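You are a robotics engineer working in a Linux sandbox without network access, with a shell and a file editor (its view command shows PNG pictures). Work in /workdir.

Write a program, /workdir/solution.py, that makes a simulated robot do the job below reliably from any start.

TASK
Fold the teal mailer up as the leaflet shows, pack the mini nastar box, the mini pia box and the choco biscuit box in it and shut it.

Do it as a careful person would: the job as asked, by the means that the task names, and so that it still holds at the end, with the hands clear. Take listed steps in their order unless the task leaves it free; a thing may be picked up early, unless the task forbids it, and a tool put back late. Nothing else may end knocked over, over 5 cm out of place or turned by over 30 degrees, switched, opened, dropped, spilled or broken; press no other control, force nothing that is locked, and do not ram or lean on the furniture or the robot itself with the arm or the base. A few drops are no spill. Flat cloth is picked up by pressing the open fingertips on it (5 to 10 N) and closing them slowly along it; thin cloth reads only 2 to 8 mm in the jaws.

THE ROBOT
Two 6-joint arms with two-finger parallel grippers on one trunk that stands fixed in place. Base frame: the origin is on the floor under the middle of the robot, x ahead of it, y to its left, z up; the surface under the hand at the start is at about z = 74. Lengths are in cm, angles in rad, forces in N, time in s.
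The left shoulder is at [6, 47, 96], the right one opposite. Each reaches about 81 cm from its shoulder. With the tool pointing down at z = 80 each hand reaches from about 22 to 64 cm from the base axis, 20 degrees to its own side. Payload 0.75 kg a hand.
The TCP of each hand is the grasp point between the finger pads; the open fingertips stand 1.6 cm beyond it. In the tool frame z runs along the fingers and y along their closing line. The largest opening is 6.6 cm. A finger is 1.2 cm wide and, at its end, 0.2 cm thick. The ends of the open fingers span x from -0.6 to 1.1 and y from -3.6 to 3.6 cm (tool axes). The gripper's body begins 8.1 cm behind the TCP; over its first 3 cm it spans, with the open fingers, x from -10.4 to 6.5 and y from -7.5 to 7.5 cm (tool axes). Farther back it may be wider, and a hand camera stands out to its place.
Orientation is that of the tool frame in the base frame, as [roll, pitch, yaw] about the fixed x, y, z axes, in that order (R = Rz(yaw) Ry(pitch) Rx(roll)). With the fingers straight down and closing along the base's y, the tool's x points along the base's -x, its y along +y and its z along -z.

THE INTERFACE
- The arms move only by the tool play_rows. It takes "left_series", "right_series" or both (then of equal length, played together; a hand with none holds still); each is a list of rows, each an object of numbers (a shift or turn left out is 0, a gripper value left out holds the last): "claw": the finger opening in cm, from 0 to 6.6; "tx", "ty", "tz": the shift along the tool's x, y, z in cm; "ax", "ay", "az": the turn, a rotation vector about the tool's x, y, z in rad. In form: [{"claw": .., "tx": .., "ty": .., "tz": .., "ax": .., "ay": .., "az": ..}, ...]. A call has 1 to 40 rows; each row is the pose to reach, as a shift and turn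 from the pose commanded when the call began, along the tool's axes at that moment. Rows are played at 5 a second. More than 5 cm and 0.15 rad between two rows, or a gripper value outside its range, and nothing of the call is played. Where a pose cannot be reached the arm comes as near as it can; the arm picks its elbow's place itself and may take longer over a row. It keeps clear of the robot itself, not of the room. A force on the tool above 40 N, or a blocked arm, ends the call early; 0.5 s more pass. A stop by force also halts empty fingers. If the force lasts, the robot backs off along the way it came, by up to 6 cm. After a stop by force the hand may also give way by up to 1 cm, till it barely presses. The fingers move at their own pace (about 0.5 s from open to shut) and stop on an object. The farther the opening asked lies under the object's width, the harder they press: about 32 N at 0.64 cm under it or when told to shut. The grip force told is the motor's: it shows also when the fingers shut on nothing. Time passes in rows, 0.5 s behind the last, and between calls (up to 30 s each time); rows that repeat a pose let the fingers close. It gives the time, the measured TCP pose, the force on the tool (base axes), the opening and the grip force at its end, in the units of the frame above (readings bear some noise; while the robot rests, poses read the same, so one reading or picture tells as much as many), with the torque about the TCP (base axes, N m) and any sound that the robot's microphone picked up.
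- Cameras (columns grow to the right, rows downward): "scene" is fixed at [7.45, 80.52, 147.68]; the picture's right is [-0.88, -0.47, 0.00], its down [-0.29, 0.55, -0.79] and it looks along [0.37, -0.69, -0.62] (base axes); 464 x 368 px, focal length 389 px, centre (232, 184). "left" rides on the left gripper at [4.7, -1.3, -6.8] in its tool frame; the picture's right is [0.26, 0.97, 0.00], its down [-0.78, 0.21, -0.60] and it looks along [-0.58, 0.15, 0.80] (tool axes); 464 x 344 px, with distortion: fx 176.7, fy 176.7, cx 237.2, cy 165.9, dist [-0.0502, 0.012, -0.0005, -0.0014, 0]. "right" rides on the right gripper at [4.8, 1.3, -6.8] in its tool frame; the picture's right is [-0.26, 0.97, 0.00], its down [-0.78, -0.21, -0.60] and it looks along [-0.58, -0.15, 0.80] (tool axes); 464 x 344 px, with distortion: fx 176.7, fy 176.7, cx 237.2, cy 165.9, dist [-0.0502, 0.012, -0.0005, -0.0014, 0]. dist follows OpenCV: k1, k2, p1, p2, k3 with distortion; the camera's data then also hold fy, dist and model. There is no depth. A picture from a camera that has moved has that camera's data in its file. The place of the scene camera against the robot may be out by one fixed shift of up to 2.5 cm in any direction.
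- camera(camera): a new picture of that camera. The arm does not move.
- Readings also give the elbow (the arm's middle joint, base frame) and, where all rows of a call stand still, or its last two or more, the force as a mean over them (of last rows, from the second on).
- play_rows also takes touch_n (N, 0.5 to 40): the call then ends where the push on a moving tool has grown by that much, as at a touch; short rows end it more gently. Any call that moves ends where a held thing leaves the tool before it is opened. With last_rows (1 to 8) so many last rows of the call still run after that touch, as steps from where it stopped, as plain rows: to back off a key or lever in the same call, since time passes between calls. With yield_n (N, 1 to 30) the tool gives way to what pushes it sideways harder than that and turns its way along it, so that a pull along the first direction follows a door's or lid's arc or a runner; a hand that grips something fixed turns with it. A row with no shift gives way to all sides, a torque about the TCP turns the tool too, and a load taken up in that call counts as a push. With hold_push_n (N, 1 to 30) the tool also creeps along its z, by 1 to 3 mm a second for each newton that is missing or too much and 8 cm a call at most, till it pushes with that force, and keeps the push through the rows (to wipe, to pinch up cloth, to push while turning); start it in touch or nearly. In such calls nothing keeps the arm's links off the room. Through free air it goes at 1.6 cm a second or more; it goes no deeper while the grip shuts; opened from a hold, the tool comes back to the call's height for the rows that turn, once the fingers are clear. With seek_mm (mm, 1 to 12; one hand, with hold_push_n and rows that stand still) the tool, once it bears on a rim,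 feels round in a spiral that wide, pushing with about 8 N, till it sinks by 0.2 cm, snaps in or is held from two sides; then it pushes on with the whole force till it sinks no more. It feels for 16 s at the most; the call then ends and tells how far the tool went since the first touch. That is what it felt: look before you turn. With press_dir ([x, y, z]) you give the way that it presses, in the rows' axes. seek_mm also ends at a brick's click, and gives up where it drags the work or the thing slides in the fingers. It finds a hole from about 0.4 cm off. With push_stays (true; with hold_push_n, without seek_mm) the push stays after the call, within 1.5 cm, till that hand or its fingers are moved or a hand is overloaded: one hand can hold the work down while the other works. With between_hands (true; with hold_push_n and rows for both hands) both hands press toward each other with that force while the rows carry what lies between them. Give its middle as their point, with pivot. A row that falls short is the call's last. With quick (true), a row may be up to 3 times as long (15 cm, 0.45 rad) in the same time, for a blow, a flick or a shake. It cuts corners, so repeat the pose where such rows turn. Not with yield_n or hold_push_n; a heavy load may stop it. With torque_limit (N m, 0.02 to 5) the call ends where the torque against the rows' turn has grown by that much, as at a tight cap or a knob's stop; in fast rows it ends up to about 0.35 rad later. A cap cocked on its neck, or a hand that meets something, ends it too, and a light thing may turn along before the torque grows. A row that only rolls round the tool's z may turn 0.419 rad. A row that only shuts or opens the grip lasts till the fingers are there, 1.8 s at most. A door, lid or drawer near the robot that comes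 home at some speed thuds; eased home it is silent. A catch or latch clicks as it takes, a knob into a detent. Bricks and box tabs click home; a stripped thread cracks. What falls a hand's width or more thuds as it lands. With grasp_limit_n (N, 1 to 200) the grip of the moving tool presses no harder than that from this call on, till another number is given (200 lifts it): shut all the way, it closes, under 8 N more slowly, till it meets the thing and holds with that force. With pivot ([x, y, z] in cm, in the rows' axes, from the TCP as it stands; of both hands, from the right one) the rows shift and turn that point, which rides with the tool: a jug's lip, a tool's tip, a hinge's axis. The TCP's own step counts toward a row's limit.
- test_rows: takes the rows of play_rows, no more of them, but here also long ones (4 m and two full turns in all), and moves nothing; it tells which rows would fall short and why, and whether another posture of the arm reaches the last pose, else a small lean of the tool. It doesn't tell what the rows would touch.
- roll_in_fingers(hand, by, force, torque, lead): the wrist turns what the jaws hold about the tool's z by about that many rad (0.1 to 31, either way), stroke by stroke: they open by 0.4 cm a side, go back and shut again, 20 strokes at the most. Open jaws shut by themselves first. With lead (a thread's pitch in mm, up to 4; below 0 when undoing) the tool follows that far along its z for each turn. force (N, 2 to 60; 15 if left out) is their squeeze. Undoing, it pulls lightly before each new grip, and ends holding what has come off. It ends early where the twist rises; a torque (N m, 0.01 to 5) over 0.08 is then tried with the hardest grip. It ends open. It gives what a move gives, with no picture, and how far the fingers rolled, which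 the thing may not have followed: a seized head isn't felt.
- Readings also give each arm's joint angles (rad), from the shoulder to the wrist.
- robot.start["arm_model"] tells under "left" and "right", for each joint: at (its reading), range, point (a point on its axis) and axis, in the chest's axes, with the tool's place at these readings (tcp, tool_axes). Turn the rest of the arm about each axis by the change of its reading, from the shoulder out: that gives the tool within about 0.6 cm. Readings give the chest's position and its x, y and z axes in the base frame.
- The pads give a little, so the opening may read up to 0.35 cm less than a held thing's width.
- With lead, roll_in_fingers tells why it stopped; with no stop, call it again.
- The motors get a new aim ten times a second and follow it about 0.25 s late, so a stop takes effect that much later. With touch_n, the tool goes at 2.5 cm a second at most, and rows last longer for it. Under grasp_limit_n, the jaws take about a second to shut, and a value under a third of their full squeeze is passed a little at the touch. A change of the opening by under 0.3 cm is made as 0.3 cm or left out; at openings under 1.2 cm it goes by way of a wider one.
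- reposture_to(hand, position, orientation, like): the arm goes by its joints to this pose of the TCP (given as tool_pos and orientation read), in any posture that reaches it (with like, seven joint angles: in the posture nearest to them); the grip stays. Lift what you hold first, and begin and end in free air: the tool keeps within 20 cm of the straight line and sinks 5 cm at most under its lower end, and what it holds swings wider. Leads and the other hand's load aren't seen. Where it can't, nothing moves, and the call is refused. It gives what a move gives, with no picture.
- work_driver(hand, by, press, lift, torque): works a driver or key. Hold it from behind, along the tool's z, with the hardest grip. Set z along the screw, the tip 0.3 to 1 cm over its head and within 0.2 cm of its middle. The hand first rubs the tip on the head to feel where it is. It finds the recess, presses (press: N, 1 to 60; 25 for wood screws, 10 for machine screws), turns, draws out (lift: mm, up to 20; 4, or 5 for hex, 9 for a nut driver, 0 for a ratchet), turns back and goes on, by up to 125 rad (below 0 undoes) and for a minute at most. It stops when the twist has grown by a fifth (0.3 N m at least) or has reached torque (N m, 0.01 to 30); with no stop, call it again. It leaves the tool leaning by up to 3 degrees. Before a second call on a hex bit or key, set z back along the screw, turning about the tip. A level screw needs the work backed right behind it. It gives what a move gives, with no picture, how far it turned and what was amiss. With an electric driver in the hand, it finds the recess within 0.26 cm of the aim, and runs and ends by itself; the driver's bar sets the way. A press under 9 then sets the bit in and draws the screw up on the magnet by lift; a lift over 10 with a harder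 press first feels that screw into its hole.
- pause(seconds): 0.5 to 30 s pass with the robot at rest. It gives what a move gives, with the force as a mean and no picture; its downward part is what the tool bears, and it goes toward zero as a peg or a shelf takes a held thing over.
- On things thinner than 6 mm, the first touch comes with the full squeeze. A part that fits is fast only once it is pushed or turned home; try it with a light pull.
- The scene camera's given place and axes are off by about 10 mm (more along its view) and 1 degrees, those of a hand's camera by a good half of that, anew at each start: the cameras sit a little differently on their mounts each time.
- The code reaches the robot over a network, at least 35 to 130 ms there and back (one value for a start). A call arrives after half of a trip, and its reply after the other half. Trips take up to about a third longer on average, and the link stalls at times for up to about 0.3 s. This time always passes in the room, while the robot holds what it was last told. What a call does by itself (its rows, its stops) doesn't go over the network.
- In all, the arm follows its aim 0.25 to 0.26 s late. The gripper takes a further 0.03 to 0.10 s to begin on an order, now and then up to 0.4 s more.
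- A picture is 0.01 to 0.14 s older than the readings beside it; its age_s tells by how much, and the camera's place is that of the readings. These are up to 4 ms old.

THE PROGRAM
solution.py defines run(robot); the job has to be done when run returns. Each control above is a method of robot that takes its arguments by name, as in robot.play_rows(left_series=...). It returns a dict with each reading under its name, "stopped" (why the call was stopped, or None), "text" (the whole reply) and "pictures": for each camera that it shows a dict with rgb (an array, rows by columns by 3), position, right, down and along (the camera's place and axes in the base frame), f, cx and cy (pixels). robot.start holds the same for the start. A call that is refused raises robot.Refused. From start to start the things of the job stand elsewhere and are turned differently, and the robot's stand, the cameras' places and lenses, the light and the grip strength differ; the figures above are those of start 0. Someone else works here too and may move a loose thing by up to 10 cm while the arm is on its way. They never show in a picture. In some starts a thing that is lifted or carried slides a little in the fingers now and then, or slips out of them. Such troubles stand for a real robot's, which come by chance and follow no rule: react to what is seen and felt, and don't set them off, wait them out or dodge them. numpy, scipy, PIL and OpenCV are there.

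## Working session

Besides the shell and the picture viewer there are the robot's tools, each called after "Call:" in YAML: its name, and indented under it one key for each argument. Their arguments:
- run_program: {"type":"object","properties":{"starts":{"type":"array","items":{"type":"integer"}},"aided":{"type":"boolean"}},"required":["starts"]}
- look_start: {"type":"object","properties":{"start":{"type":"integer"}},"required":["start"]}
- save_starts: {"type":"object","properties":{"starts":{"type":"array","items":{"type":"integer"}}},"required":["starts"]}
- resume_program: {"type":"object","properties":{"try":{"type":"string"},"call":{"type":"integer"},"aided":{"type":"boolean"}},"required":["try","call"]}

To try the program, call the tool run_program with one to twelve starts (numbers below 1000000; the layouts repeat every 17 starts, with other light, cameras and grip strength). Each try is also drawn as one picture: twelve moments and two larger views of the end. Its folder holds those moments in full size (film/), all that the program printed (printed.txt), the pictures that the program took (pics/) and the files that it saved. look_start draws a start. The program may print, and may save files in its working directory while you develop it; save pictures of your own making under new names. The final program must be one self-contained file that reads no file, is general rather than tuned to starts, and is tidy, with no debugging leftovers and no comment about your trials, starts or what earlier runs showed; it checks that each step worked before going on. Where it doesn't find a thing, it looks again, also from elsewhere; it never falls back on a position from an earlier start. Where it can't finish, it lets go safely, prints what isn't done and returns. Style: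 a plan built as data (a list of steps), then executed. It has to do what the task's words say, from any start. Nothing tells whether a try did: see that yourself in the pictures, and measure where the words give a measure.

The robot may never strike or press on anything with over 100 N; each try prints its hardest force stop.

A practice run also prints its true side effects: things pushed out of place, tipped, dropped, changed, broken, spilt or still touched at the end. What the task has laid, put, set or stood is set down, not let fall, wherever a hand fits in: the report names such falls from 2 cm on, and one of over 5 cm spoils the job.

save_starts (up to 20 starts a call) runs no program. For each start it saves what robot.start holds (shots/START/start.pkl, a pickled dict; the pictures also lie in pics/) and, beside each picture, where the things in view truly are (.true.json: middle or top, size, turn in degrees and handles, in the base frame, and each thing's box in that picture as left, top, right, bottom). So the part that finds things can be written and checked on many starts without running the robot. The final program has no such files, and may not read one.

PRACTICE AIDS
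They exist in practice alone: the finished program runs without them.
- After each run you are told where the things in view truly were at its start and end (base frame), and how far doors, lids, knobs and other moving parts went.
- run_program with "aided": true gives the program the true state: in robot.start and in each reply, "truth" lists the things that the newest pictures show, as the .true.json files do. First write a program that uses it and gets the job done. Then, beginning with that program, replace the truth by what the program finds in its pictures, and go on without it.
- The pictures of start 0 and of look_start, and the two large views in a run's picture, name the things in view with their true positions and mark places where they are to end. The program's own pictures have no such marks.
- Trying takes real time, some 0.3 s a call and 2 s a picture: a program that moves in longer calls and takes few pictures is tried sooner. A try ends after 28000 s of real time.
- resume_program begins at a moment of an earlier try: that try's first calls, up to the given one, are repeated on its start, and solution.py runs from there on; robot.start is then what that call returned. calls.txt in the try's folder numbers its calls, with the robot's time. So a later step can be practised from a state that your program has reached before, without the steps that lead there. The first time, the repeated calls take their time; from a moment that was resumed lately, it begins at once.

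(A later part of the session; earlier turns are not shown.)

```bash
cd /workdir && cat src/model.py && cat src/plan.py && cat src/job.py
```

```text
# The mailer. Its frame: u along the long side, v toward the lid, w up; fold angles in degrees.
TABLE = 74.0
CARD = 0.3
WALL_V, WALL_H, EAR_U, SIDE_U, LID_V, WING_U, FLAP_V = 4.9, 7.3, 8.48, 8.83, 12.19, 7.68, 21.66
TOP_U, INNER_U, END_U, WING_TIP = 16.12, 16.8, 23.92, (14.0, 17.6)


def mirrored(half):
    return half + [(-u, v) for u, v in half[::-1]]


def panel_table():
    """name: (parent, point on the hinge, hinge axis, outline in the flat blank)"""
    table = {
        'base': (None, None, None, mirrored([(SIDE_U, -4.9), (SIDE_U, 4.9)])),
        'front': ('base', (0, -WALL_V), (-1, 0, 0), mirrored([(8.45, -4.9), (8.45, -12.2)])),
        'back': ('base', (0, WALL_V), (1, 0, 0), mirrored([(8.45, 4.9), (8.45, LID_V)])),
        'lid': ('back', (0, LID_V), (1, 0, 0), mirrored([(7.7, LID_V), (7.7, FLAP_V)])),
        'flap': ('lid', (0, FLAP_V), (1, 0, 0),
                 mirrored([(7.2, FLAP_V), (7.2, 26.3), (6.95, 27.3), (6.2, 28.08), (5.2, 28.35)])),
    }
    ear = [(8.45, 5.2), (12.5, 5.2), (12.86, 5.6), (12.86, 10.45), (10.3, 11.9), (8.45, 12.0)]
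    wing = [(7.7, 12.45), (9.3, 12.8), (10.7, 13.5), (12.3, 14.7), (14.0, 16.5), (14.0, 18.7), (7.7, 21.03)]
    for hand, s in SIDE.items():
        for name, parent, u, outline in (
                ('front ear', 'front', EAR_U, [(u, -v) for u, v in ear]),
                ('back ear', 'back', EAR_U, ear),
                ('wing', 'lid', WING_U, wing),
                ('outer', 'base', SIDE_U, [(SIDE_U, -5), (TOP_U, -5), (TOP_U, 5), (SIDE_U, 5)]),
                ('top', hand + ' outer', TOP_U, [(TOP_U, -4.62), (INNER_U, -4.62), (INNER_U, 4.62), (TOP_U, 4.62)]),
                ('inner', hand + ' top', INNER_U, [(INNER_U, -4.62), (END_U, -4.33), (END_U, 4.33), (INNER_U, 4.62)])):
            table[f'{hand} {name}'] = (parent, (s * u, 0), (0, -s, 0), [(s * a, b) for a, b in outline])
    return table


PANELS = panel_table()


def farthest(name):
    """The angle at which a panel is stopped by the others."""
    return {'lid': 91.5, 'outer': 91}.get(name.split()[-1], 180)


def panel_pose(name, angles):
    """Rotation and shift that take a panel from the flat blank to its folded place."""
    parent, point, axis, _ = PANELS[name]
    if parent is None:
        return np.eye(3), np.zeros(3)
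    R, t = panel_pose(parent, angles)
    turn, point = rot(np.radians(angles.get(name, 0)) * np.array(axis)), np.array([*point, CARD / 2])
    return R @ turn, t + R @ (point - turn @ point)


def folded(name, point, angles):
    R, t = panel_pose(name, angles)
    return np.asarray(point, float) @ R.T + t


def heading(azimuth, elevation):
    return np.array([cosd(elevation) * cosd(azimuth), cosd(elevation) * sind(azimuth), sind(elevation)])


class Mailer:
    """What is known of the mailer: its place and its fold angles."""

    def __init__(self, x, y, yaw, z=TABLE):
        self.pose = np.array([x, y, yaw], float)
        self.z = z
        self.angles = {name: 0.0 for name in PANELS if name != 'base'}

    @property
    def R(self):
        return rot(UP * np.radians(self.pose[2]))

    def world(self, point):
        return np.asarray(point, float) @ self.R.T + [*self.pose[:2], self.z]

    def local(self, point):
        return (np.asarray(point, float) - [*self.pose[:2], self.z]) @ self.R

    def aim(self, tip, wrist, across, claw, lens, push=(0, 0, 0), centred=False):
        """An aim given in the mailer's frame.

        One fingertip (or with centred, the middle of both) is at tip, the wrist lies in the direction wrist,
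        the other finger in the direction across, and the hand's camera is on the side lens."""
        z = -unit(wrist)
        y = unit(np.asarray(across, float) - z * (z @ across))
        middle = np.asarray(tip, float) + (0 if centred else claw / 2 * y)
        y = y * np.sign(np.cross(y, z) @ lens)
        return Aim(self.world(middle), self.R @ np.column_stack([np.cross(y, z), y, z]), claw, self.R @ push)

    def side_aim(self, hand, tip, azimuth, elevation, roll, claw, push=(0, 0, 0), centred=False):
        """An aim for a hand that comes from its own end of the mailer.

        The wrist lies at the elevation, swung toward the lid by the azimuth. Without roll the other finger is
        above the one at tip and the camera faces the front; roll turns the other finger toward the lid."""
        flip = np.array([SIDE[hand], 1, 1])
        above, beside = heading(azimuth + 180, 90 - elevation), heading(azimuth + 90, 0)
        return self.aim(tip, flip * heading(azimuth, elevation), flip * (above * cosd(roll) + beside * sind(roll)),
                        claw, flip * (above * sind(roll) - beside * cosd(roll)), push, centred)


def lookup(table, key):
    """Interpolate in a table of key: values."""
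    return [np.interp(key, list(table), column) for column in zip(*table.values())]


# The plan. Poses are (fingertips in the mailer's frame for the right hand, azimuth, elevation, roll).
MIDDLE = Mailer(36, 0, -90)
PARK = ((21, -3, 15), 0, 38, 0)
SURVEY = [((30, 8, 22), 0, 88, 150), ((8, 6, 14), 0, 85, 150), ((10, 2, 10), 0, 45, 90), ((16, -2, 9), 10, 30, 0),
          ((14, 2, 12), 5, 50, -45), ((6, -2, 16), 0, 88, 0), ((22, 6, 22), 0, 88, 0), ((36, -4, 22), 0, 90, 0)]
CLOSE_SURVEY = [((14, 0, 9), 0, 25, -30), ((10, -3, 9), 0, 82, 0), ((10, 0, 9), 0, 80, 150), ((12, 0, 8), 0, 40, 90), PARK]
TRIES = 6
GOOD_GRIP = 8

# hand: the one that works; move: a method and its values; goal: ranges of fold angles, or a method that tells;
# hold: how the other hand holds the mailer meanwhile.
Step = namedtuple('Step', 'hand move goal hold', defaults=(None, None))
BY_FRONT, BY_SIDE, ON_SIDE = ('pinch_front',), ('pinch_side',), ('hold_side',)
BY_END = ('hold', -14.5, 0.8, 0, 28, 53)
DRAG = Step(None, ('drag',), ('lies_square',))
MAKE_ROOM = Step(None, ('clear_away',), ('has_room',))
PRY_FRONT = Step('right', ('pry', 'front', (2.2, -12.2), (0, -1), (1, 0), 1, {'front': 88}, 3.8), {'front': (35, 110)},
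                 ('hold', 0.5, 2.5, 14, 25, 47, 90, OPEN, (0, -5)))


def tab(hand, kind, least, hold):
    return f'fold the {hand} {kind} in', [Step(hand, ('crease_tab', kind, 158), {f'{hand} {kind}': (least, 125)}, hold)]


def side_wall(hand):
    s, outer, top, inner = SIDE[hand], hand + ' outer', hand + ' top', hand + ' inner'
    return f'roll the {hand} side wall over the ears', [
        Step(hand, ('pry', inner, (s * END_U, -2), (s, 0), (0, -1), 1, {top: 14, inner: 46}, 2.2),
             [{part: (10, 120)} for part in (top, inner)], BY_FRONT),
        Step(hand, ('raise_side',), {outer: (38, 100)}, BY_FRONT),
        Step(hand, ('roll_side',), ('is_locked', hand), BY_FRONT)]


PLAN = [
    ('find the things', [Step(None, ('survey',))]),
    ('make room', [MAKE_ROOM]),
    ('lay the blank square', [DRAG]),
    ('measure the blank', [Step(None, ('calibrate',))]),
    ('keep the room free', [MAKE_ROOM]),
    ('raise the front wall', [PRY_FRONT]),
    ('stand the back wall up', [
        Step('right', ('pry', 'right back ear', (12.86, 8.6), (1, 0), (0, -1), 1, {'right back ear': 48}, 2.5),
             [{'right back ear': (15, 70)}, {'back': (15, 110)}], ('hold', -3, 8.3, 5, 25, 52, 90, OPEN, (5, 0))),
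        Step('right', ('raise_back', 84), {'back': (34, 110), 'right back ear': (-70, 11)},
             ('hold', -4.5, -1.7, 0, 22, 80, 180, 0)),
        Step('right', ('crease_back', 156, -68), {'back': (82, 110)}, BY_END)]),
    ('stand the front wall up', [PRY_FRONT, Step('right', ('swing_front', 151), {'front': (82, 110)}, BY_END)]),
    *[tab(hand, kind, 86, BY_FRONT) for hand in HANDS[::-1] for kind in ('back ear', 'front ear')],
    *[side_wall(hand) for hand in HANDS],
    *[(f'pack the {name}', [Step(None, ('pack', name), ('is_packed', name))]) for name in GOODS],
    ('fold the tuck flap', [Step('right', ('crease_flap', 140), {'flap': (70, 110)}, BY_SIDE)]),
    *[tab(hand, 'wing', 92, BY_SIDE) for hand in HANDS[::-1]],
    ('shut the lid', [
        Step('right', ('crease_flap', 140), {'flap': (70, 110), 'lid': (-60, 38)}, ON_SIDE),
        Step('right', ('tip_lid', 58), {'flap': (70, 110), 'lid': (12, 38)}, ON_SIDE),
        Step('right', ('tuck',), [{'flap': (85, 140), 'lid': (62, 100)}, {'flap': (98, 140), 'lid': (46, 100)}]),
        Step('right', ('press_lid',), {'lid': (87, 100)})]),
]


class Job(Folding, Handling):
    """Carries the plan out."""

    def __init__(self, robot):
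        dev.JOB = self  #DEV
        self.robot, self.rig = robot, Rig(robot)
        self.box = self.belief = self.bench = self.workplace = self.holding = None
        self.locked, self.packed, self.extra = set(), [], 0
        self.outcome, self.otherwise = {}, []       # fold angles that a move should leave, and that it may leave

    # Looking

    def picture(self, camera):
        reply = self.robot.camera(camera=camera)
        dev.seen(camera, reply)  #DEV
        hand = camera if camera in HANDS else None
        return View(reply['pictures'][camera], hand, self.rig.arms.get(hand))

    def tour(self, frame, poses):
        """Pictures of both hands from these poses, and one of the scene camera."""
        views = []
        for hand in HANDS:
            for (u, v, w), *grip in poses:
                aim = frame.side_aim(hand, (SIDE[hand] * u, v, w), *grip, OPEN, centred=True)
                if self.rig.arms[hand].can(aim):
                    self.rig.swing(hand, aim)
                    views.append(self.picture(hand))
                else: dev.log('   skipped', hand, u, v, w)  #DEV
        return views + [self.picture('scene')]

    def survey(self):
        """Find the blank, the goods and the free table, and calibrate arms and cameras on the blank."""
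        views = [self.picture(camera) for camera in ('scene', *HANDS)]
        for hand in HANDS:
            self.retire(hand)
        views += self.tour(MIDDLE, SURVEY)
        evidence = np.mean([view.top_down(view.card, TABLE) for view in views if view.p[2] > TABLE + 20], axis=0)
        self.box = Mailer(*best_place(evidence, BLANK, range(-180, 180, 4), 32)[1:])
        self.belief = Belief(self.rig.arms, self.box)
        used = [self.belief.absorb(view) for view in views]
        dev.report(self, used)  #DEV
        if sum(used) < len(views) / 2:
            raise Trouble('the flat mailer was not found')
        for view in views:
            self.belief.place(view)
        self.bench = Bench(views, self.box)
        self.workplace = self.choose_workplace()
        dev.log('   workplace', self.workplace, self.bench.places)  #DEV

    def calibrate(self):
        """Look at the blank once more where it is to be folded, and feel its height with both hands."""
        views = self.tour(self.box, CLOSE_SURVEY)
        used = [self.belief.absorb(view) for view in views]
        dev.report(self, used)  #DEV
        for name, place in self.bench.places.items():
            found = self.bench.find(name, views)
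            self.bench.places[name] = place if found is None else found
        for hand in HANDS:
            self.hold(hand, SIDE[hand] * 11, 0, 0, 9, 89, 0, 3)
            self.belief.touch(hand, CARD)
            self.leave(hand)
            self.park(hand)
        self.inspect('right')

    def outlooks(self, hand):
        """Pictures for finding the mailer: from where the hands are, then from above with both hands free."""
        yield from map(self.picture, (hand, 'scene', OTHER[hand]))
        self.recover()
        for hand in HANDS:
            self.retire(hand)
            yield self.picture(hand)
        yield self.picture('scene')
        for hand in HANDS:
            self.park(hand)
            yield self.picture(hand)

    def inspect(self, hand, earlier=None, shift=0.7):
        """See where the mailer lies now, and the angles of the folds that have been worked on since earlier."""
        box, belief = self.box, self.belief
        if dev.DRY: return dev.dry_lock(self)  #DEV
        moved = [name for name in HINGED if earlier and box.angles[name] != earlier[name] and name not in self.locked]
        belief.doubt(shift, 3 * shift)
        for name in HINGED:
            raised = any(abs(box.angles[hinge]) > 4 for hinge in lineage(name))
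            belief.loosen(name, 1 if name in self.locked else 3 if raised or name in moved else 0.3)
        views = []
        for view in self.outlooks(hand):
            views.append(view)
            if belief.absorb(view, moved) or belief.search(view):
                break
            dev.log('   no fit', view.hand, belief.debug)  #DEV
        else:
            raise Trouble('the mailer was not found again')
        if moved:
            view = views[0] if len(views) <= 3 else views[-1]
            belief.place(view)
            belief.scan(view, moved, [earlier, *self.otherwise])
            belief.absorb(view)
        for side in HANDS:
            if box.angles[side + ' outer'] > 78 and box.angles[side + ' top'] + box.angles[side + ' inner'] > 158:
                parts = {f'{side} {part}': 90 for part in ('outer', 'top', 'inner', 'front ear', 'back ear')}
                box.angles.update(parts)
                self.locked |= set(parts)
        dev.report(self)  #DEV

    # Working

    def park(self, hand):
        """Bring a hand beside the mailer, from where its camera sees all of it."""
        (u, v, w), *grip = PARK
        near = self.bench and (np.abs(self.box.pose - self.workplace) < (5, 5, 12)).all()
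        frame = self.box if near else MIDDLE
        self.rig.swing(hand, frame.side_aim(hand, (SIDE[hand] * u, v, w), *grip, OPEN, centred=True))

    def retire(self, hand):
        (u, v, w), *grip = SURVEY[-1]
        self.rig.swing(hand, MIDDLE.side_aim(hand, (SIDE[hand] * u, v, w), *grip, OPEN, centred=True))

    def change_hold(self, wanted):
        """Have the named hand hold the mailer in the named way, or neither."""
        if wanted == self.holding:
            return
        if self.holding:
            hand, self.holding = self.holding[0], None
            self.let_go(hand)
            self.park(hand)
            self.inspect(hand)
        if wanted:
            self.holding = hand, way, *values = wanted
            before = self.box.pose.copy()
            getattr(self, way)(hand, *values)
            self.inspect(OTHER[hand])
            if not self.holding or np.hypot(*(self.box.pose - before)[:2]) > 2.5:
                raise Trouble('the mailer has got away from the holding hand')

    def recover(self):
        """After a move that broke off: let go, draw both hands back and park them."""
        holder, self.holding = self.holding and self.holding[0], None
        for hand in sorted(HANDS, key=lambda hand: hand == holder):
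            arm = self.rig.arms[hand]
            for move in (lambda: self.rig.go(hand, arm.aim.but(claw=max(arm.width, 3), push=(0, 0, 0)), grasp_limit_n=200),
                         lambda: self.leave(hand, back=6, up=1),
                         lambda: self.leave(hand, up=max(0, TABLE + 14 - arm.aim.p[2])),
                         lambda: self.park(hand)):
                try:
                    move()
                except Trouble as trouble:
                    print(f'While drawing back, {trouble}.')

    def reached(self, goal):
        if isinstance(goal, list):
            return any(map(self.reached, goal))
        if isinstance(goal, dict):
            return all(low <= self.box.angles[name] <= high for name, (low, high) in goal.items())
        return getattr(self, goal[0])(*goal[1:])

    def attempt(self, step):
        """Make the step's move and look at what has come of it. Returns whether the move ran through."""
        move, *values = step.move
        dev.log('-', step.hand, *step.move, self.extra or '')  #DEV
        self.outcome, self.otherwise, earlier, ran = {}, [], None, True
        try:
            self.change_hold(step.hold and (OTHER[step.hand], *step.hold))
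            if step.hand is None:
                getattr(self, move)(*values)
                return True
            earlier = dict(self.box.angles)
            getattr(self, move)(step.hand, *values)
            self.park(step.hand)
        except Trouble as trouble:
            print(f'In the move {move}, {trouble}.')
            dev.log('   RECOVER', trouble)  #DEV
            self.recover()
            ran = False
        if self.bench:
            self.box.angles.update(self.outcome)
            self.inspect(step.hand or 'right', earlier, 0.7 if ran else 1.5)
        return ran

    def work_through(self, steps):
        """Go on from the last step whose goal is reached, until that is the last of them."""
        tries, ran = Counter(), {}
        while True:
            done = [i for i, step in enumerate(steps) if (self.reached(step.goal) if step.goal else ran.get(i))]
            index = max(done, default=-1) + 1
            if index == len(steps):
                return
            if tries[index] == TRIES:
                raise Trouble(f'it did not work in {TRIES} tries')
            self.extra = 0
            if steps[index].hand and not self.lies_square(3) and all(map(self.drag_spots, HANDS)):
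                self.attempt(DRAG)
            self.extra = tries[index]
            tries[index] += 1
            ran[index] = self.attempt(steps[index])


def run(robot):
    job = Job(robot)
    for index, (task, steps) in enumerate(PLAN):
        if dev.skip(job, task): continue  #DEV
        try:
            job.work_through(steps)
        except Trouble as trouble:
            print(f'Could not {task}: {trouble}. Not done:', '; '.join(task for task, _ in PLAN[index:]))
            dev.log('TROUBLE', trouble)  #DEV
            job.recover()
            break
        except Exception: dev.save(); raise  #DEV
    else:
        print('The mailer is folded, packed and shut.')
    dev.finish(job)  #DEV
```

```bash
cd /workdir && cat src/fold.py
```

```text
FRONT_GRIP = {       # angle of the front wall: the finger's distance from the hinge, lean, opening
    50: (6.2, 8, 3), 75: (5.1, 8, 3), 90: (4.9, 12, 3), 130: (5.7, 16, 3), 160: (5.7, 18, 3)}
EAR_BEND = {0: 42, 20: 34, 45: 18, 68: -5, 84: -32}     # angle of the back wall: that of the ear by which it is raised
TAB_GRIP = {         # side of the camera; the finger's distance from the hinge; angle of the tab: its v, azimuth, elevation
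    'back ear': (-1, 3.5, {-40: (8.0, 14, 30), 0: (7.5, 12, 32), 90: (7.5, 12, 30), 134: (7.95, -3, 25)}),
    'front ear': (1, 3.5, {-30: (-8.5, -25, 70), 10: (-8.0, 0, 55)}),
    'wing': (1, 5.0, {0: (16.2, 12, 15), 90: (16.4, 12, 15), 134: (16.4, 0, 15)})}
SHUT, AJAR = {'lid': 91, 'flap': 89}, [{'lid': 77, 'flap': 101}, {'lid': 60, 'flap': 112}, {'lid': 50, 'flap': 78}]
KEEP = 0.59          # part of a fold that stays after it was held for some seconds
MORE = 4             # degrees by which each new try folds farther
SPRING = 0.25        # N cm by which a wall's crease resists, for each degree of the fold


def tag(aim, angles):  #DEV
    aim.angles = angles  #DEV
    return aim  #DEV


class Folding:
    """The moves that fold the mailer."""

    def reach(self, hand, aim, back=0.0, up=5.0):
        """Swing to a place clear of the aim and come to it in a straight line."""
        self.rig.swing(hand, aim.but(UP * up, back))
        self.rig.go(hand, aim, step=1.5)
        self.rig.learn(hand)

    def leave(self, hand, back=0.0, up=5.0, out=0.0):
        aim = self.rig.arms[hand].aim.but(push=(0, 0, 0))
        self.rig.go(hand, aim, aim.but(UP * up + self.box.R @ [SIDE[hand] * out, 0, 0], back), step=2, rest=0)

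    def hold(self, hand, u, v, azimuth=0, force=22, elevation=57, roll=90, claw=OPEN, against=(0, 0)):
        """Press the blank on the table with the fingertips, leaning against the push that is to come."""
        for ease in range(5):
            tip = (u + 0.7 * ease * SIDE[hand], v, CARD + 0.5 * cosd(elevation))
            aim = self.box.side_aim(hand, tip, azimuth - 3 * ease, elevation - 2 * ease, roll, claw, centred=True)
            if self.rig.arms[hand].can(aim.but(9 * UP), aim):
                break
        if ease: dev.log('   ease', ease)  #DEV
        self.press(hand, aim, force, against)

    def press(self, hand, aim, force, against=(0, 0)):
        self.reach(hand, aim.but(UP), up=8)
        self.rig.go(hand, aim, aim.but(push=-UP * force), aim.but(push=self.box.R @ [*against, -force]), step=0.4, rest=2)

    def pinch(self, hand, aim, back, up, force=16):
        self.reach(hand, aim, back, up)
        self.rig.grip(hand, 0)
        self.rig.go(hand, aim.but(claw=0, push=-UP * force))

    def pinch_front(self, hand):
        """Hold the box down by its upright front wall."""
        point = folded('front', (SIDE[hand] * 3.5, -9.9, CARD / 2), self.box.angles)
        self.pinch(hand, self.box.side_aim(hand, point, 0, 55, 90, 4, centred=True), 0, 6)

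    def pinch_side(self, hand):
        """Hold the box down by a finished side wall, leaning away from the lid."""
        aim = self.box.aim((SIDE[hand] * 8.45, -1.7, 5.7), heading(-90, 60), (1, 0, 0), 4, (0, 1, 0), centred=True)
        self.pinch(hand, aim, 6, 0)

    def let_go(self, hand):
        arm = self.rig.arms[hand]
        self.rig.go(hand, arm.aim.but(push=(0, 0, 0)))
        height = arm.aim.p[2] - self.box.z
        if arm.aim.claw < 1 and height > 2:
            self.rig.grip(hand, 4, rest=1)
        if self.locked >= {'left inner', 'right inner'}:
            self.leave(hand, back=5, up=2)
        else:
            self.leave(hand, up=10 - height)

    def pry(self, hand, panel, edge, outward, side, lens, folds, effort):
        """Raise a flat panel by its cut edge.

        One corner of a fingertip presses on the edge and lifts it a little by friction. The finger then rolls
        toward side, so that its other corner gets under the card, and carries the panel up."""
        box, rig = self.box, self.rig
        edge, outward, side = np.array([*edge, 0.05]), np.array([*outward, 0]), np.array([*side, 0])
        top = sum(folds.values())
        self.outcome = {name: KEEP * fold for name, fold in folds.items()}

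        def at(corner, roll=0, twist=10, depth=0.0, push=(0, 0, 0)):
            up, along = UP * cosd(roll) + side * sind(roll), side * cosd(roll) - UP * sind(roll)
            wrist, inward = outward * cosd(83) + up * sind(83), up * cosd(83) - outward * sind(83)
            tip = corner + 0.5 * (along * cosd(twist) - inward * sind(twist)) - depth * unit(up + 0.27 * outward)
            return box.aim(tip, wrist, inward * cosd(twist) + along * sind(twist), OPEN, lens * side, push)

        def on(angle, roll=26, twist=-10):
            angles = {name: fold * angle / top for name, fold in folds.items()}
            press, lift, depth = lookup({0: (9, 0, 0), 14: (9, 0.45, 0), 25: (5, 0.6, 0.3), 45: (0, 1, 0.8)}, angle)
            normal = panel_pose(panel, angles)[0][:, 2]
            return tag(at(folded(panel, edge, angles), roll, twist, depth, effort * lift * normal - press * outward), angles)

        hook = np.degrees(0.9 / (edge - [*PANELS[panel][1], 0]).dot(outward))
        self.reach(hand, at(edge + outward + 1.15 * UP))
        rig.go(hand, at(edge + 0.6 * outward, push=-2 * UP), at(edge, push=-9 * outward - 2 * UP), step=0.3)
        rig.go(hand, on(hook, 0, 10), on(hook, twist=10), on(hook), *map(on, span(hook, top, 6)), step=0.6)
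        rig.wait(5)
        dev.peek(hand, 'pried')  #DEV
        free = [on(angle).but(box.R @ outward, push=(0, 0, 0)) for angle in span(top, KEEP * top - 8, 12)]
        rig.go(hand, *free, step=1.5)
        self.leave(hand, up=5)

    def swing_front(self, hand, top):
        """Bring one finger behind the raised edge of the front wall and swing the wall in."""
        box, rig, s = self.box, self.rig, SIDE[hand]
        start, top = box.angles['front'], top + MORE * self.extra
        self.outcome = {'front': KEEP * top, 'left front ear': -15, 'right front ear': -15}

        def on(angle, gap=0.0, load=1.0):
            radius, lean, claw = lookup(FRONT_GRIP, angle)
            R = panel_pose('front', {'front': angle})[0]
            gap += 0.1 + 1.2 * max(0, sind(75 - angle))
            tip = folded('front', (s * 3, -WALL_V - radius, -gap), {'front': angle})
            tip[2] = max(tip[2], 0.5)
            push = R[:, 2] * load * SPRING * max(0, min(angle, 2.4 * (angle - start))) / radius
            wrist = np.array([s * 0.12, -sind(lean), cosd(lean)])
            push[2] = min(push[2], 0)
            return tag(box.aim(tip, wrist, (0, 1, 0), claw, (s, 0, 0), push), {'front': max(angle, box.angles['front'])})

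        first = on(start, 0.5)
        self.reach(hand, first.but(box.R @ [0, -1.8, 0]), up=5)
        dev.peek(hand, 'under')  #DEV
        rig.go(hand, first, *map(on, span(start, top, 8)))
        rig.dwell(hand)
        dev.peek(hand, 'up')  #DEV
        box.angles.update(self.outcome)  #DEV
        rig.go(hand, *[on(a, load=0) for a in span(top, top * KEEP - 18, 10)], step=1.5)
        self.leave(hand, up=5)

    def raise_back(self, hand, top):
        """Take the raised ear, swing the back wall up by it and leave the ear in line with the wall."""
        box, rig, ear = self.box, self.rig, hand + ' back ear'
        start, v = box.angles['back'], 10.2
        self.outcome = {'back': KEEP * top, ear: 0}

        def on(wall, claw=0.0, load=0.0, bend=None):
            bend = np.interp(wall, list(EAR_BEND), list(EAR_BEND.values())) if bend is None else bend
            push = panel_pose('back', {'back': wall})[0][:, 2] * load * SPRING * min(wall, 2.4 * (wall - start)) / (v - WALL_V)
            return self.pinched(hand, ear, (EAR_U + 1.7, v), 18, -1, {'back': wall, ear: bend}, claw, push)

        self.scoop(hand, ear, (12.86, v + 0.6), on(start))
        dev.peek(hand, 'held')  #DEV
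        rig.go(hand, *[on(a, load=1) for a in span(start, top, 6)])
        rig.wait(4)
        dev.peek(hand, 'up')  #DEV
        rig.go(hand, *[on(top + f * (KEEP * top + 5 - top), bend=np.interp(f, [0, 0.5, 1], [-32, 0, 6])) for f in span(0, 1, 0.15)])
        rig.grip(hand, 3.5, rest=1)
        self.leave(hand, back=8, up=0)

    def scoop(self, hand, panel, edge, aim):
        """Slip one finger under the raised edge of a panel and shut the fingers on it at the aim."""
        box, s = self.box, SIDE[hand]
        above, out = aim.R[:, 1] * np.sign(aim.R[2, 1]), box.R @ [s, 0, 0]
        tip = box.world(folded(panel, (s * edge[0], edge[1], 0), box.angles)) + 1.7 * aim.R[:, 2] - 0.8 * above
        under = Aim([*tip[:2], max(tip[2], box.z + 0.7)] + 2.5 * above, aim.R, 5)
        self.reach(hand, under.but(3 * out + 0.9 * UP))
        self.rig.go(hand, under.but(2.4 * out), under, aim.but(claw=1.5), step=0.6)
        dev.peek(hand, 'under')  #DEV
        self.rig.grip(hand, 0)

    def pinched(self, hand, panel, point, rise, lens, angles, claw=0.0, push=(0, 0, 0)):
        """The aim that has the point of a panel between the fingertips, the wrist in the panel's plane."""
        angles = {**self.box.angles, **angles}
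        u, along, normal = panel_pose(panel, angles)[0].T
        wrist = SIDE[hand] * u * cosd(rise) + along * sind(rise)
        middle = folded(panel, (SIDE[hand] * point[0], point[1], CARD / 2), angles)
        return tag(self.box.aim(middle, wrist, normal, claw, lens * along, push, centred=True), angles)

    def crease_back(self, hand, top, lid):
        """Take the lid by its edge, bend it back and with it fold the back wall far over."""
        box, rig = self.box, self.rig
        start, first, top = box.angles['back'], box.angles['lid'], top + MORE * self.extra
        self.outcome = {'back': KEEP * top, 'lid': KEEP * lid + 3, 'left back ear': -28, 'right back ear': -28}

        def on(wall, bend, claw=0.0, load=0.0):
            moment = SPRING * (min(wall, 2.4 * (wall - start)) + min(-bend, 2.4 * (first - bend)))
            down = np.interp(wall, [start, max(start + 10, 85), 156], [0, 6, 11])
            push = np.array([0, -max(0, moment / WALL_H + down * cosd(wall)) / max(sind(wall), 0.7), -down])
            return self.pinched(hand, 'lid', (6.5, LID_V + 3), 15, -1, {'back': wall, 'lid': bend}, claw, load * push)

        self.reach(hand, on(start, first, 5), back=10, up=0)
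        rig.grip(hand, 0)
        dev.peek(hand, 'held')  #DEV
        rig.go(hand, *[on(a, np.interp(a, [100, top - 5], [first, lid]), load=1) for a in span(start, top, 6)])
        rig.dwell(hand)
        dev.peek(hand, 'over')  #DEV
        rig.go(hand, *[on(top + f * (97 - top), lid + f * (self.outcome['lid'] - lid)) for f in span(0, 1, 0.1)])
        rig.grip(hand, 4, rest=1)
        self.leave(hand, back=10, up=0)

    def crease_tab(self, hand, kind, top):
        """Fold an ear or a wing in and squeeze it toward the panel it hangs on, the other finger behind that."""
        box, rig, s, panel = self.box, self.rig, SIDE[hand], f'{hand} {kind}'
        parent, (hinge, _) = PANELS[panel][:2]
        lens, lever, grips = TAB_GRIP[kind]
        leaning = box.angles[parent], 100 + MORE * self.extra if parent == 'back' else box.angles[parent]

        def on(angle, reach, force=0.0, gap=0.0):
            v, azimuth, elevation = lookup(grips, angle)
            slack = 0.56 * gap + np.interp(angle, [98, 110], [0.9, 0])
            angles = {**box.angles, panel: angle, parent: np.interp(angle, [90, 134], leaning)}
            behind = -panel_pose(parent, angles)[0][:, 2]
            tip = folded(panel, (hinge + s * reach, v, -gap), angles)
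            claw = (folded(parent, (0, v, 0), angles) - tip) @ behind + slack
            push = force * panel_pose(panel, {**angles, panel: min(angle, 85)})[0][:, 2]
            return tag(box.aim(tip, heading(azimuth, elevation) * [s, 1, 1], behind, max(claw, 0), UP * lens, push), {panel: max(angle, box.angles[panel])})

        start, top = min(box.angles[panel], 70), top + MORE * self.extra
        self.outcome = {panel: KEEP * top, parent: box.angles[parent] + (parent != 'front')}
        first = on(start, min(lever - 0.2, 4), gap=2.0)
        self.rig.swing(hand, first.but(UP, back=7))
        rig.go(hand, tag(first, None), step=1.5)
        levers = [min(lever, 4), lever]
        rig.go(hand, *[on(a, np.interp(a, [10, 50], levers), force=np.clip((a - start) / 6, 0, 4)) for a in span(start, 90, 9)],
               on(98, lever, force=4), on(110, lever, force=4), on(134, max(lever, 4.4), force=3), on(140, lever / 2 + 2.25))
        dev.peek(hand, 'in')  #DEV
        rig.go(hand, on(top, 3.3), rest=3)
        rig.wait(5)
        dev.peek(hand, 'down')  #DEV
        box.angles.update(self.outcome)  #DEV
        rig.go(hand, *[on(a, 3.3) for a in span(top, top * KEEP - 20, 12)])
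        self.leave(hand, back=7, up=1)

    def raise_side(self, hand):
        """Take the side wall by its raised end and stand it up."""
        box, rig, v = self.box, self.rig, -2.5
        outer, top, inner = (f'{hand} {part}' for part in ('outer', 'top', 'inner'))
        start, first = box.angles[outer], box.angles[top] + box.angles[inner]
        self.outcome = {outer: KEEP * 90, top: 5, inner: 18}

        def on(wall):
            bend = np.interp(wall, [start, start + 20, 90], [max(first, 42 - start), 30, 12])
            return self.pinched(hand, inner, (END_U - 1.8, v), 0, -1, {outer: wall, top: bend / 4, inner: bend * 3 / 4})

        self.scoop(hand, inner, (END_U, v), on(start))
        rig.go(hand, *map(on, span(start, 91, 6)))
        rig.wait(5)
        dev.peek(hand, 'up')  #DEV
        box.angles.update(self.outcome)  #DEV
        rig.go(hand, *map(on, span(91, KEEP * 90, 8)))
        rig.grip(hand, 3.5, rest=1)
        self.leave(hand, back=4, up=0)

    def roll_side(self, hand):
        """One finger keeps the outer wall up while the other rolls the inner wall over and down."""
        box, rig, s = self.box, self.rig, SIDE[hand]
        outer, top, inner = (f'{hand} {part}' for part in ('outer', 'top', 'inner'))
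        v, clicks, wall, start = -0.4, rig.clicks, box.angles[outer], box.angles[top] + box.angles[inner]
        self.outcome, self.otherwise = {outer: 90, top: 90, inner: 90}, [{outer: 52, top: 44, inner: 64}]

        def on(angle, wall=90, out=0.0):
            reach, tilt = lookup({72: (4.3, 20), 110: (4.9, 14), 150: (5.7, 3), 165: (6.0, -2), 180: (5.8, 2)}, angle)
            point, angles = (s * (INNER_U + reach), v, 0), {outer: wall, top: angle / 2, inner: angle / 2}
            claw = (SIDE_U + 0.15 - s * folded(inner, point, {**angles, outer: 90})[0]) / cosd(tilt)
            tilt += 90 - wall
            across, wrist = (s * cosd(tilt), 0, -sind(tilt)), (s * sind(tilt), -sind(12), cosd(tilt))
            return tag(box.aim(folded(inner, point, angles) + [s * out, 0, 0], wrist, across, min(claw, OPEN), (0, -1, 0)), None if out else angles)

        if start < 70:
            start = 72
            self.reach(hand, on(start, out=16), up=3)
            rig.go(hand, on(start, out=1), on(start))
        else:
            start = np.clip(start, 110, 150)
            self.reach(hand, on(start, wall).but(back=1, claw=OPEN), back=7, up=0)
            dev.peek(hand, 'astride')  #DEV
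            rig.go(hand, *[on(start, a) for a in span(min(wall, 89), 90, 6)])
        rig.go(hand, *map(on, span(start, 165, 8)))
        aim = on(180).but(0.2 * UP, claw=0)
        rig.go(hand, aim, rest=5, grasp_limit_n=200)
        dev.peek(hand, 'squeezed')  #DEV
        for squeeze in (4, 8, 13):
            rig.go(hand, aim, rest=4, grasp_limit_n=squeeze)
            rig.go(hand, aim.but(-0.5 * UP, push=-(4 + 2 * squeeze) * UP), rest=4)
            dev.peek(hand, 'pressed')  #DEV
            if rig.clicks > clicks:
                break
            rig.go(hand, aim.but(-UP, claw=1.5), rest=2)
            rig.go(hand, aim.but(0.6 * UP, claw=1.5), aim.but(claw=1.5))
        rig.go(hand, rig.arms[hand].aim.but(push=(0, 0, 0)))
        box.angles.update(self.outcome)  #DEV
        rig.grip(hand, 3)
        self.leave(hand, up=8.5)
        top = box.aim((s * 8.15, v, WALL_H + CARD), (0, -sind(5), 1), (s, 0, 0), 0, (0, -1, 0), centred=True)
        rig.go(hand, top.but(1.5 * UP), rest=3)
        rig.go(hand, top, top.but(push=-19 * UP), rest=3)
        dev.peek(hand, 'pressed')  #DEV
        self.leave(hand, up=5)

    def is_locked(self, hand):
        return hand + ' inner' in self.locked

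    def hold_side(self, hand, force=18):
        """Hold the box down by the top of a side wall, clear of the lid."""
        aim = self.box.side_aim(hand, (SIDE[hand] * 8.1, -1.2, WALL_H + 0.9), 0, 30, 90, 4.5, centred=True)
        self.reach(hand, aim.but(UP), back=3, up=3)
        self.rig.go(hand, aim, aim.but(push=-force * UP), step=0.4, rest=2)

    def crease_flap(self, hand, top):
        """Take the tuck flap by its side edge, raise the lid by it if that leans far over, and roll it toward the lid."""
        box, rig = self.box, self.rig

        def on(lid, flap, claw=0.0):
            return self.pinched(hand, 'flap', (5.7, FLAP_V + 3.5), 0, 1, {'lid': lid, 'flap': flap}, claw)

        first, start, top = box.angles['lid'], box.angles['flap'], top + MORE * self.extra
        lid, rest = min(first, -15), min(first, 15)
        self.outcome = {'lid': rest, 'flap': KEEP * top}
        self.reach(hand, on(first, start, 4.5), back=7, up=0)
        rig.grip(hand, 0)
        dev.peek(hand, 'held')  #DEV
        rig.go(hand, *[on(a, start) for a in span(first, lid, 5)], *[on(lid, a) for a in span(start, top, 6)])
        rig.wait(5)
        dev.peek(hand, 'over')  #DEV
        box.angles.update(self.outcome)  #DEV
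        rig.go(hand, *[on(lid, a) for a in span(top, KEEP * top, 8)], *[on(a, KEEP * top) for a in span(lid, rest, 5)])
        rig.grip(hand, 2.5, rest=1)
        self.leave(hand, back=10, up=0)

    def tip_lid(self, hand, top):
        """Push the lid forward from behind until it stays leaning over the box."""
        box, rig, s = self.box, self.rig, SIDE[hand]

        def on(angle, gap=0.0):
            angles = {**box.angles, 'lid': angle}
            tip = folded('lid', (s * 5.7, LID_V + 5, -gap - np.interp(angle, [-30, 20], [1, 0.4])), angles)
            push = panel_pose('lid', angles)[0][:, 2] * max(0, SPRING * angle / 6) * (gap == 0)
            grip = lookup({-40: (14, 14), 20: (20, 20), 70: (5, 45)}, angle)
            return tag(box.side_aim(hand, tip, *grip, 0, 0, push), {'lid': max(angle, box.angles['lid'])})

        start, top = box.angles['lid'], top + MORE * self.extra
        self.outcome = {'lid': 0.4 * top}
        self.reach(hand, on(start, 1.5), back=7, up=0)
        rig.go(hand, *map(on, span(start, top, 6)))
        rig.wait(5)
        dev.peek(hand, 'over')  #DEV
        box.angles.update(self.outcome)  #DEV
        rig.go(hand, *map(on, span(top, KEEP * top - 5, 8)), on(KEEP * top - 5, 1.5))
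        self.leave(hand, back=7, up=0)

    def tuck(self, hand):
        """Straddle the ridge of lid and flap, squeeze the flap in and steer it down behind the front wall."""
        box, rig, s = self.box, self.rig, SIDE[hand]
        reach, lid, flap = 3.6, box.angles['lid'], box.angles['flap']

        def on(lid, flap, push=0.0):
            angles = {**box.angles, 'lid': lid, 'flap': flap}
            on_lid = folded('lid', (s, FLAP_V - reach, -0.05), angles)
            across = folded('flap', (s, FLAP_V + reach, -0.05), angles) - on_lid
            wrist = unit(np.cross(across, (1, 0, 0))) + [lean * s, 0, 0]
            return tag(box.aim(on_lid, wrist, across, np.linalg.norm(across), (s, 0, 0), -push * UP), angles)

        for lean in (0.3, 0.4, 0.5, 0.65, 0.8):
            if rig.arms[hand].can(on(lid, flap).but(3 * UP, back=1), on(lid, flap)):
                break
        dev.log('   lean', lean)  #DEV
        self.outcome, self.otherwise = SHUT, AJAR
        self.reach(hand, on(lid, flap).but(back=1, claw=OPEN), up=3)
        rig.go(hand, on(lid, flap).but(claw=OPEN))
        rig.trim(hand)
        dev.peek(hand, 'above')  #DEV
        rig.go(hand, *[on(lid, a) for a in span(flap, 126, 6)], rest=3)
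        dev.peek(hand, 'bent')  #DEV
        rig.go(hand, *[on(a, 126, push=2) for a in span(lid, 54, 3)], rest=2)
        dev.peek(hand, 'in')  #DEV
        box.angles.update(self.outcome)  #DEV
        rig.go(hand, on(56, 116, 3), on(59, 104, 3), self.on_lid(hand, 63, 4), step=0.5)
        self.lower_lid(hand, 63)

    def on_lid(self, hand, angle, push):
        s = SIDE[hand]
        tip = folded('lid', (s, FLAP_V - 3.6, -0.05), {**self.box.angles, 'lid': angle})
        return self.box.aim(tip, (0.3 * s, np.interp(angle, [55, 90], [-0.35, -0.15]), 1), (0, -1, 0), 6, (s, 0, 0), -push * UP)

    def lower_lid(self, hand, start):
        self.rig.go(hand, *[self.on_lid(hand, a, 6) for a in span(min(start, 89), 90, 14)], step=0.5)
        dev.peek(hand, 'down')  #DEV
        self.rig.go(hand, self.on_lid(hand, 90, 18), rest=4)
        dev.peek(hand, 'pressed')  #DEV
        self.rig.wait(4)
        self.leave(hand, up=8)

    def press_lid(self, hand):
        """Press the lid home, its flap being in the box."""
        start = self.box.angles['lid']
        self.outcome, self.otherwise = SHUT, AJAR
        self.reach(hand, self.on_lid(hand, start, 0).but(UP), up=4)
        self.lower_lid(hand, start)
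```

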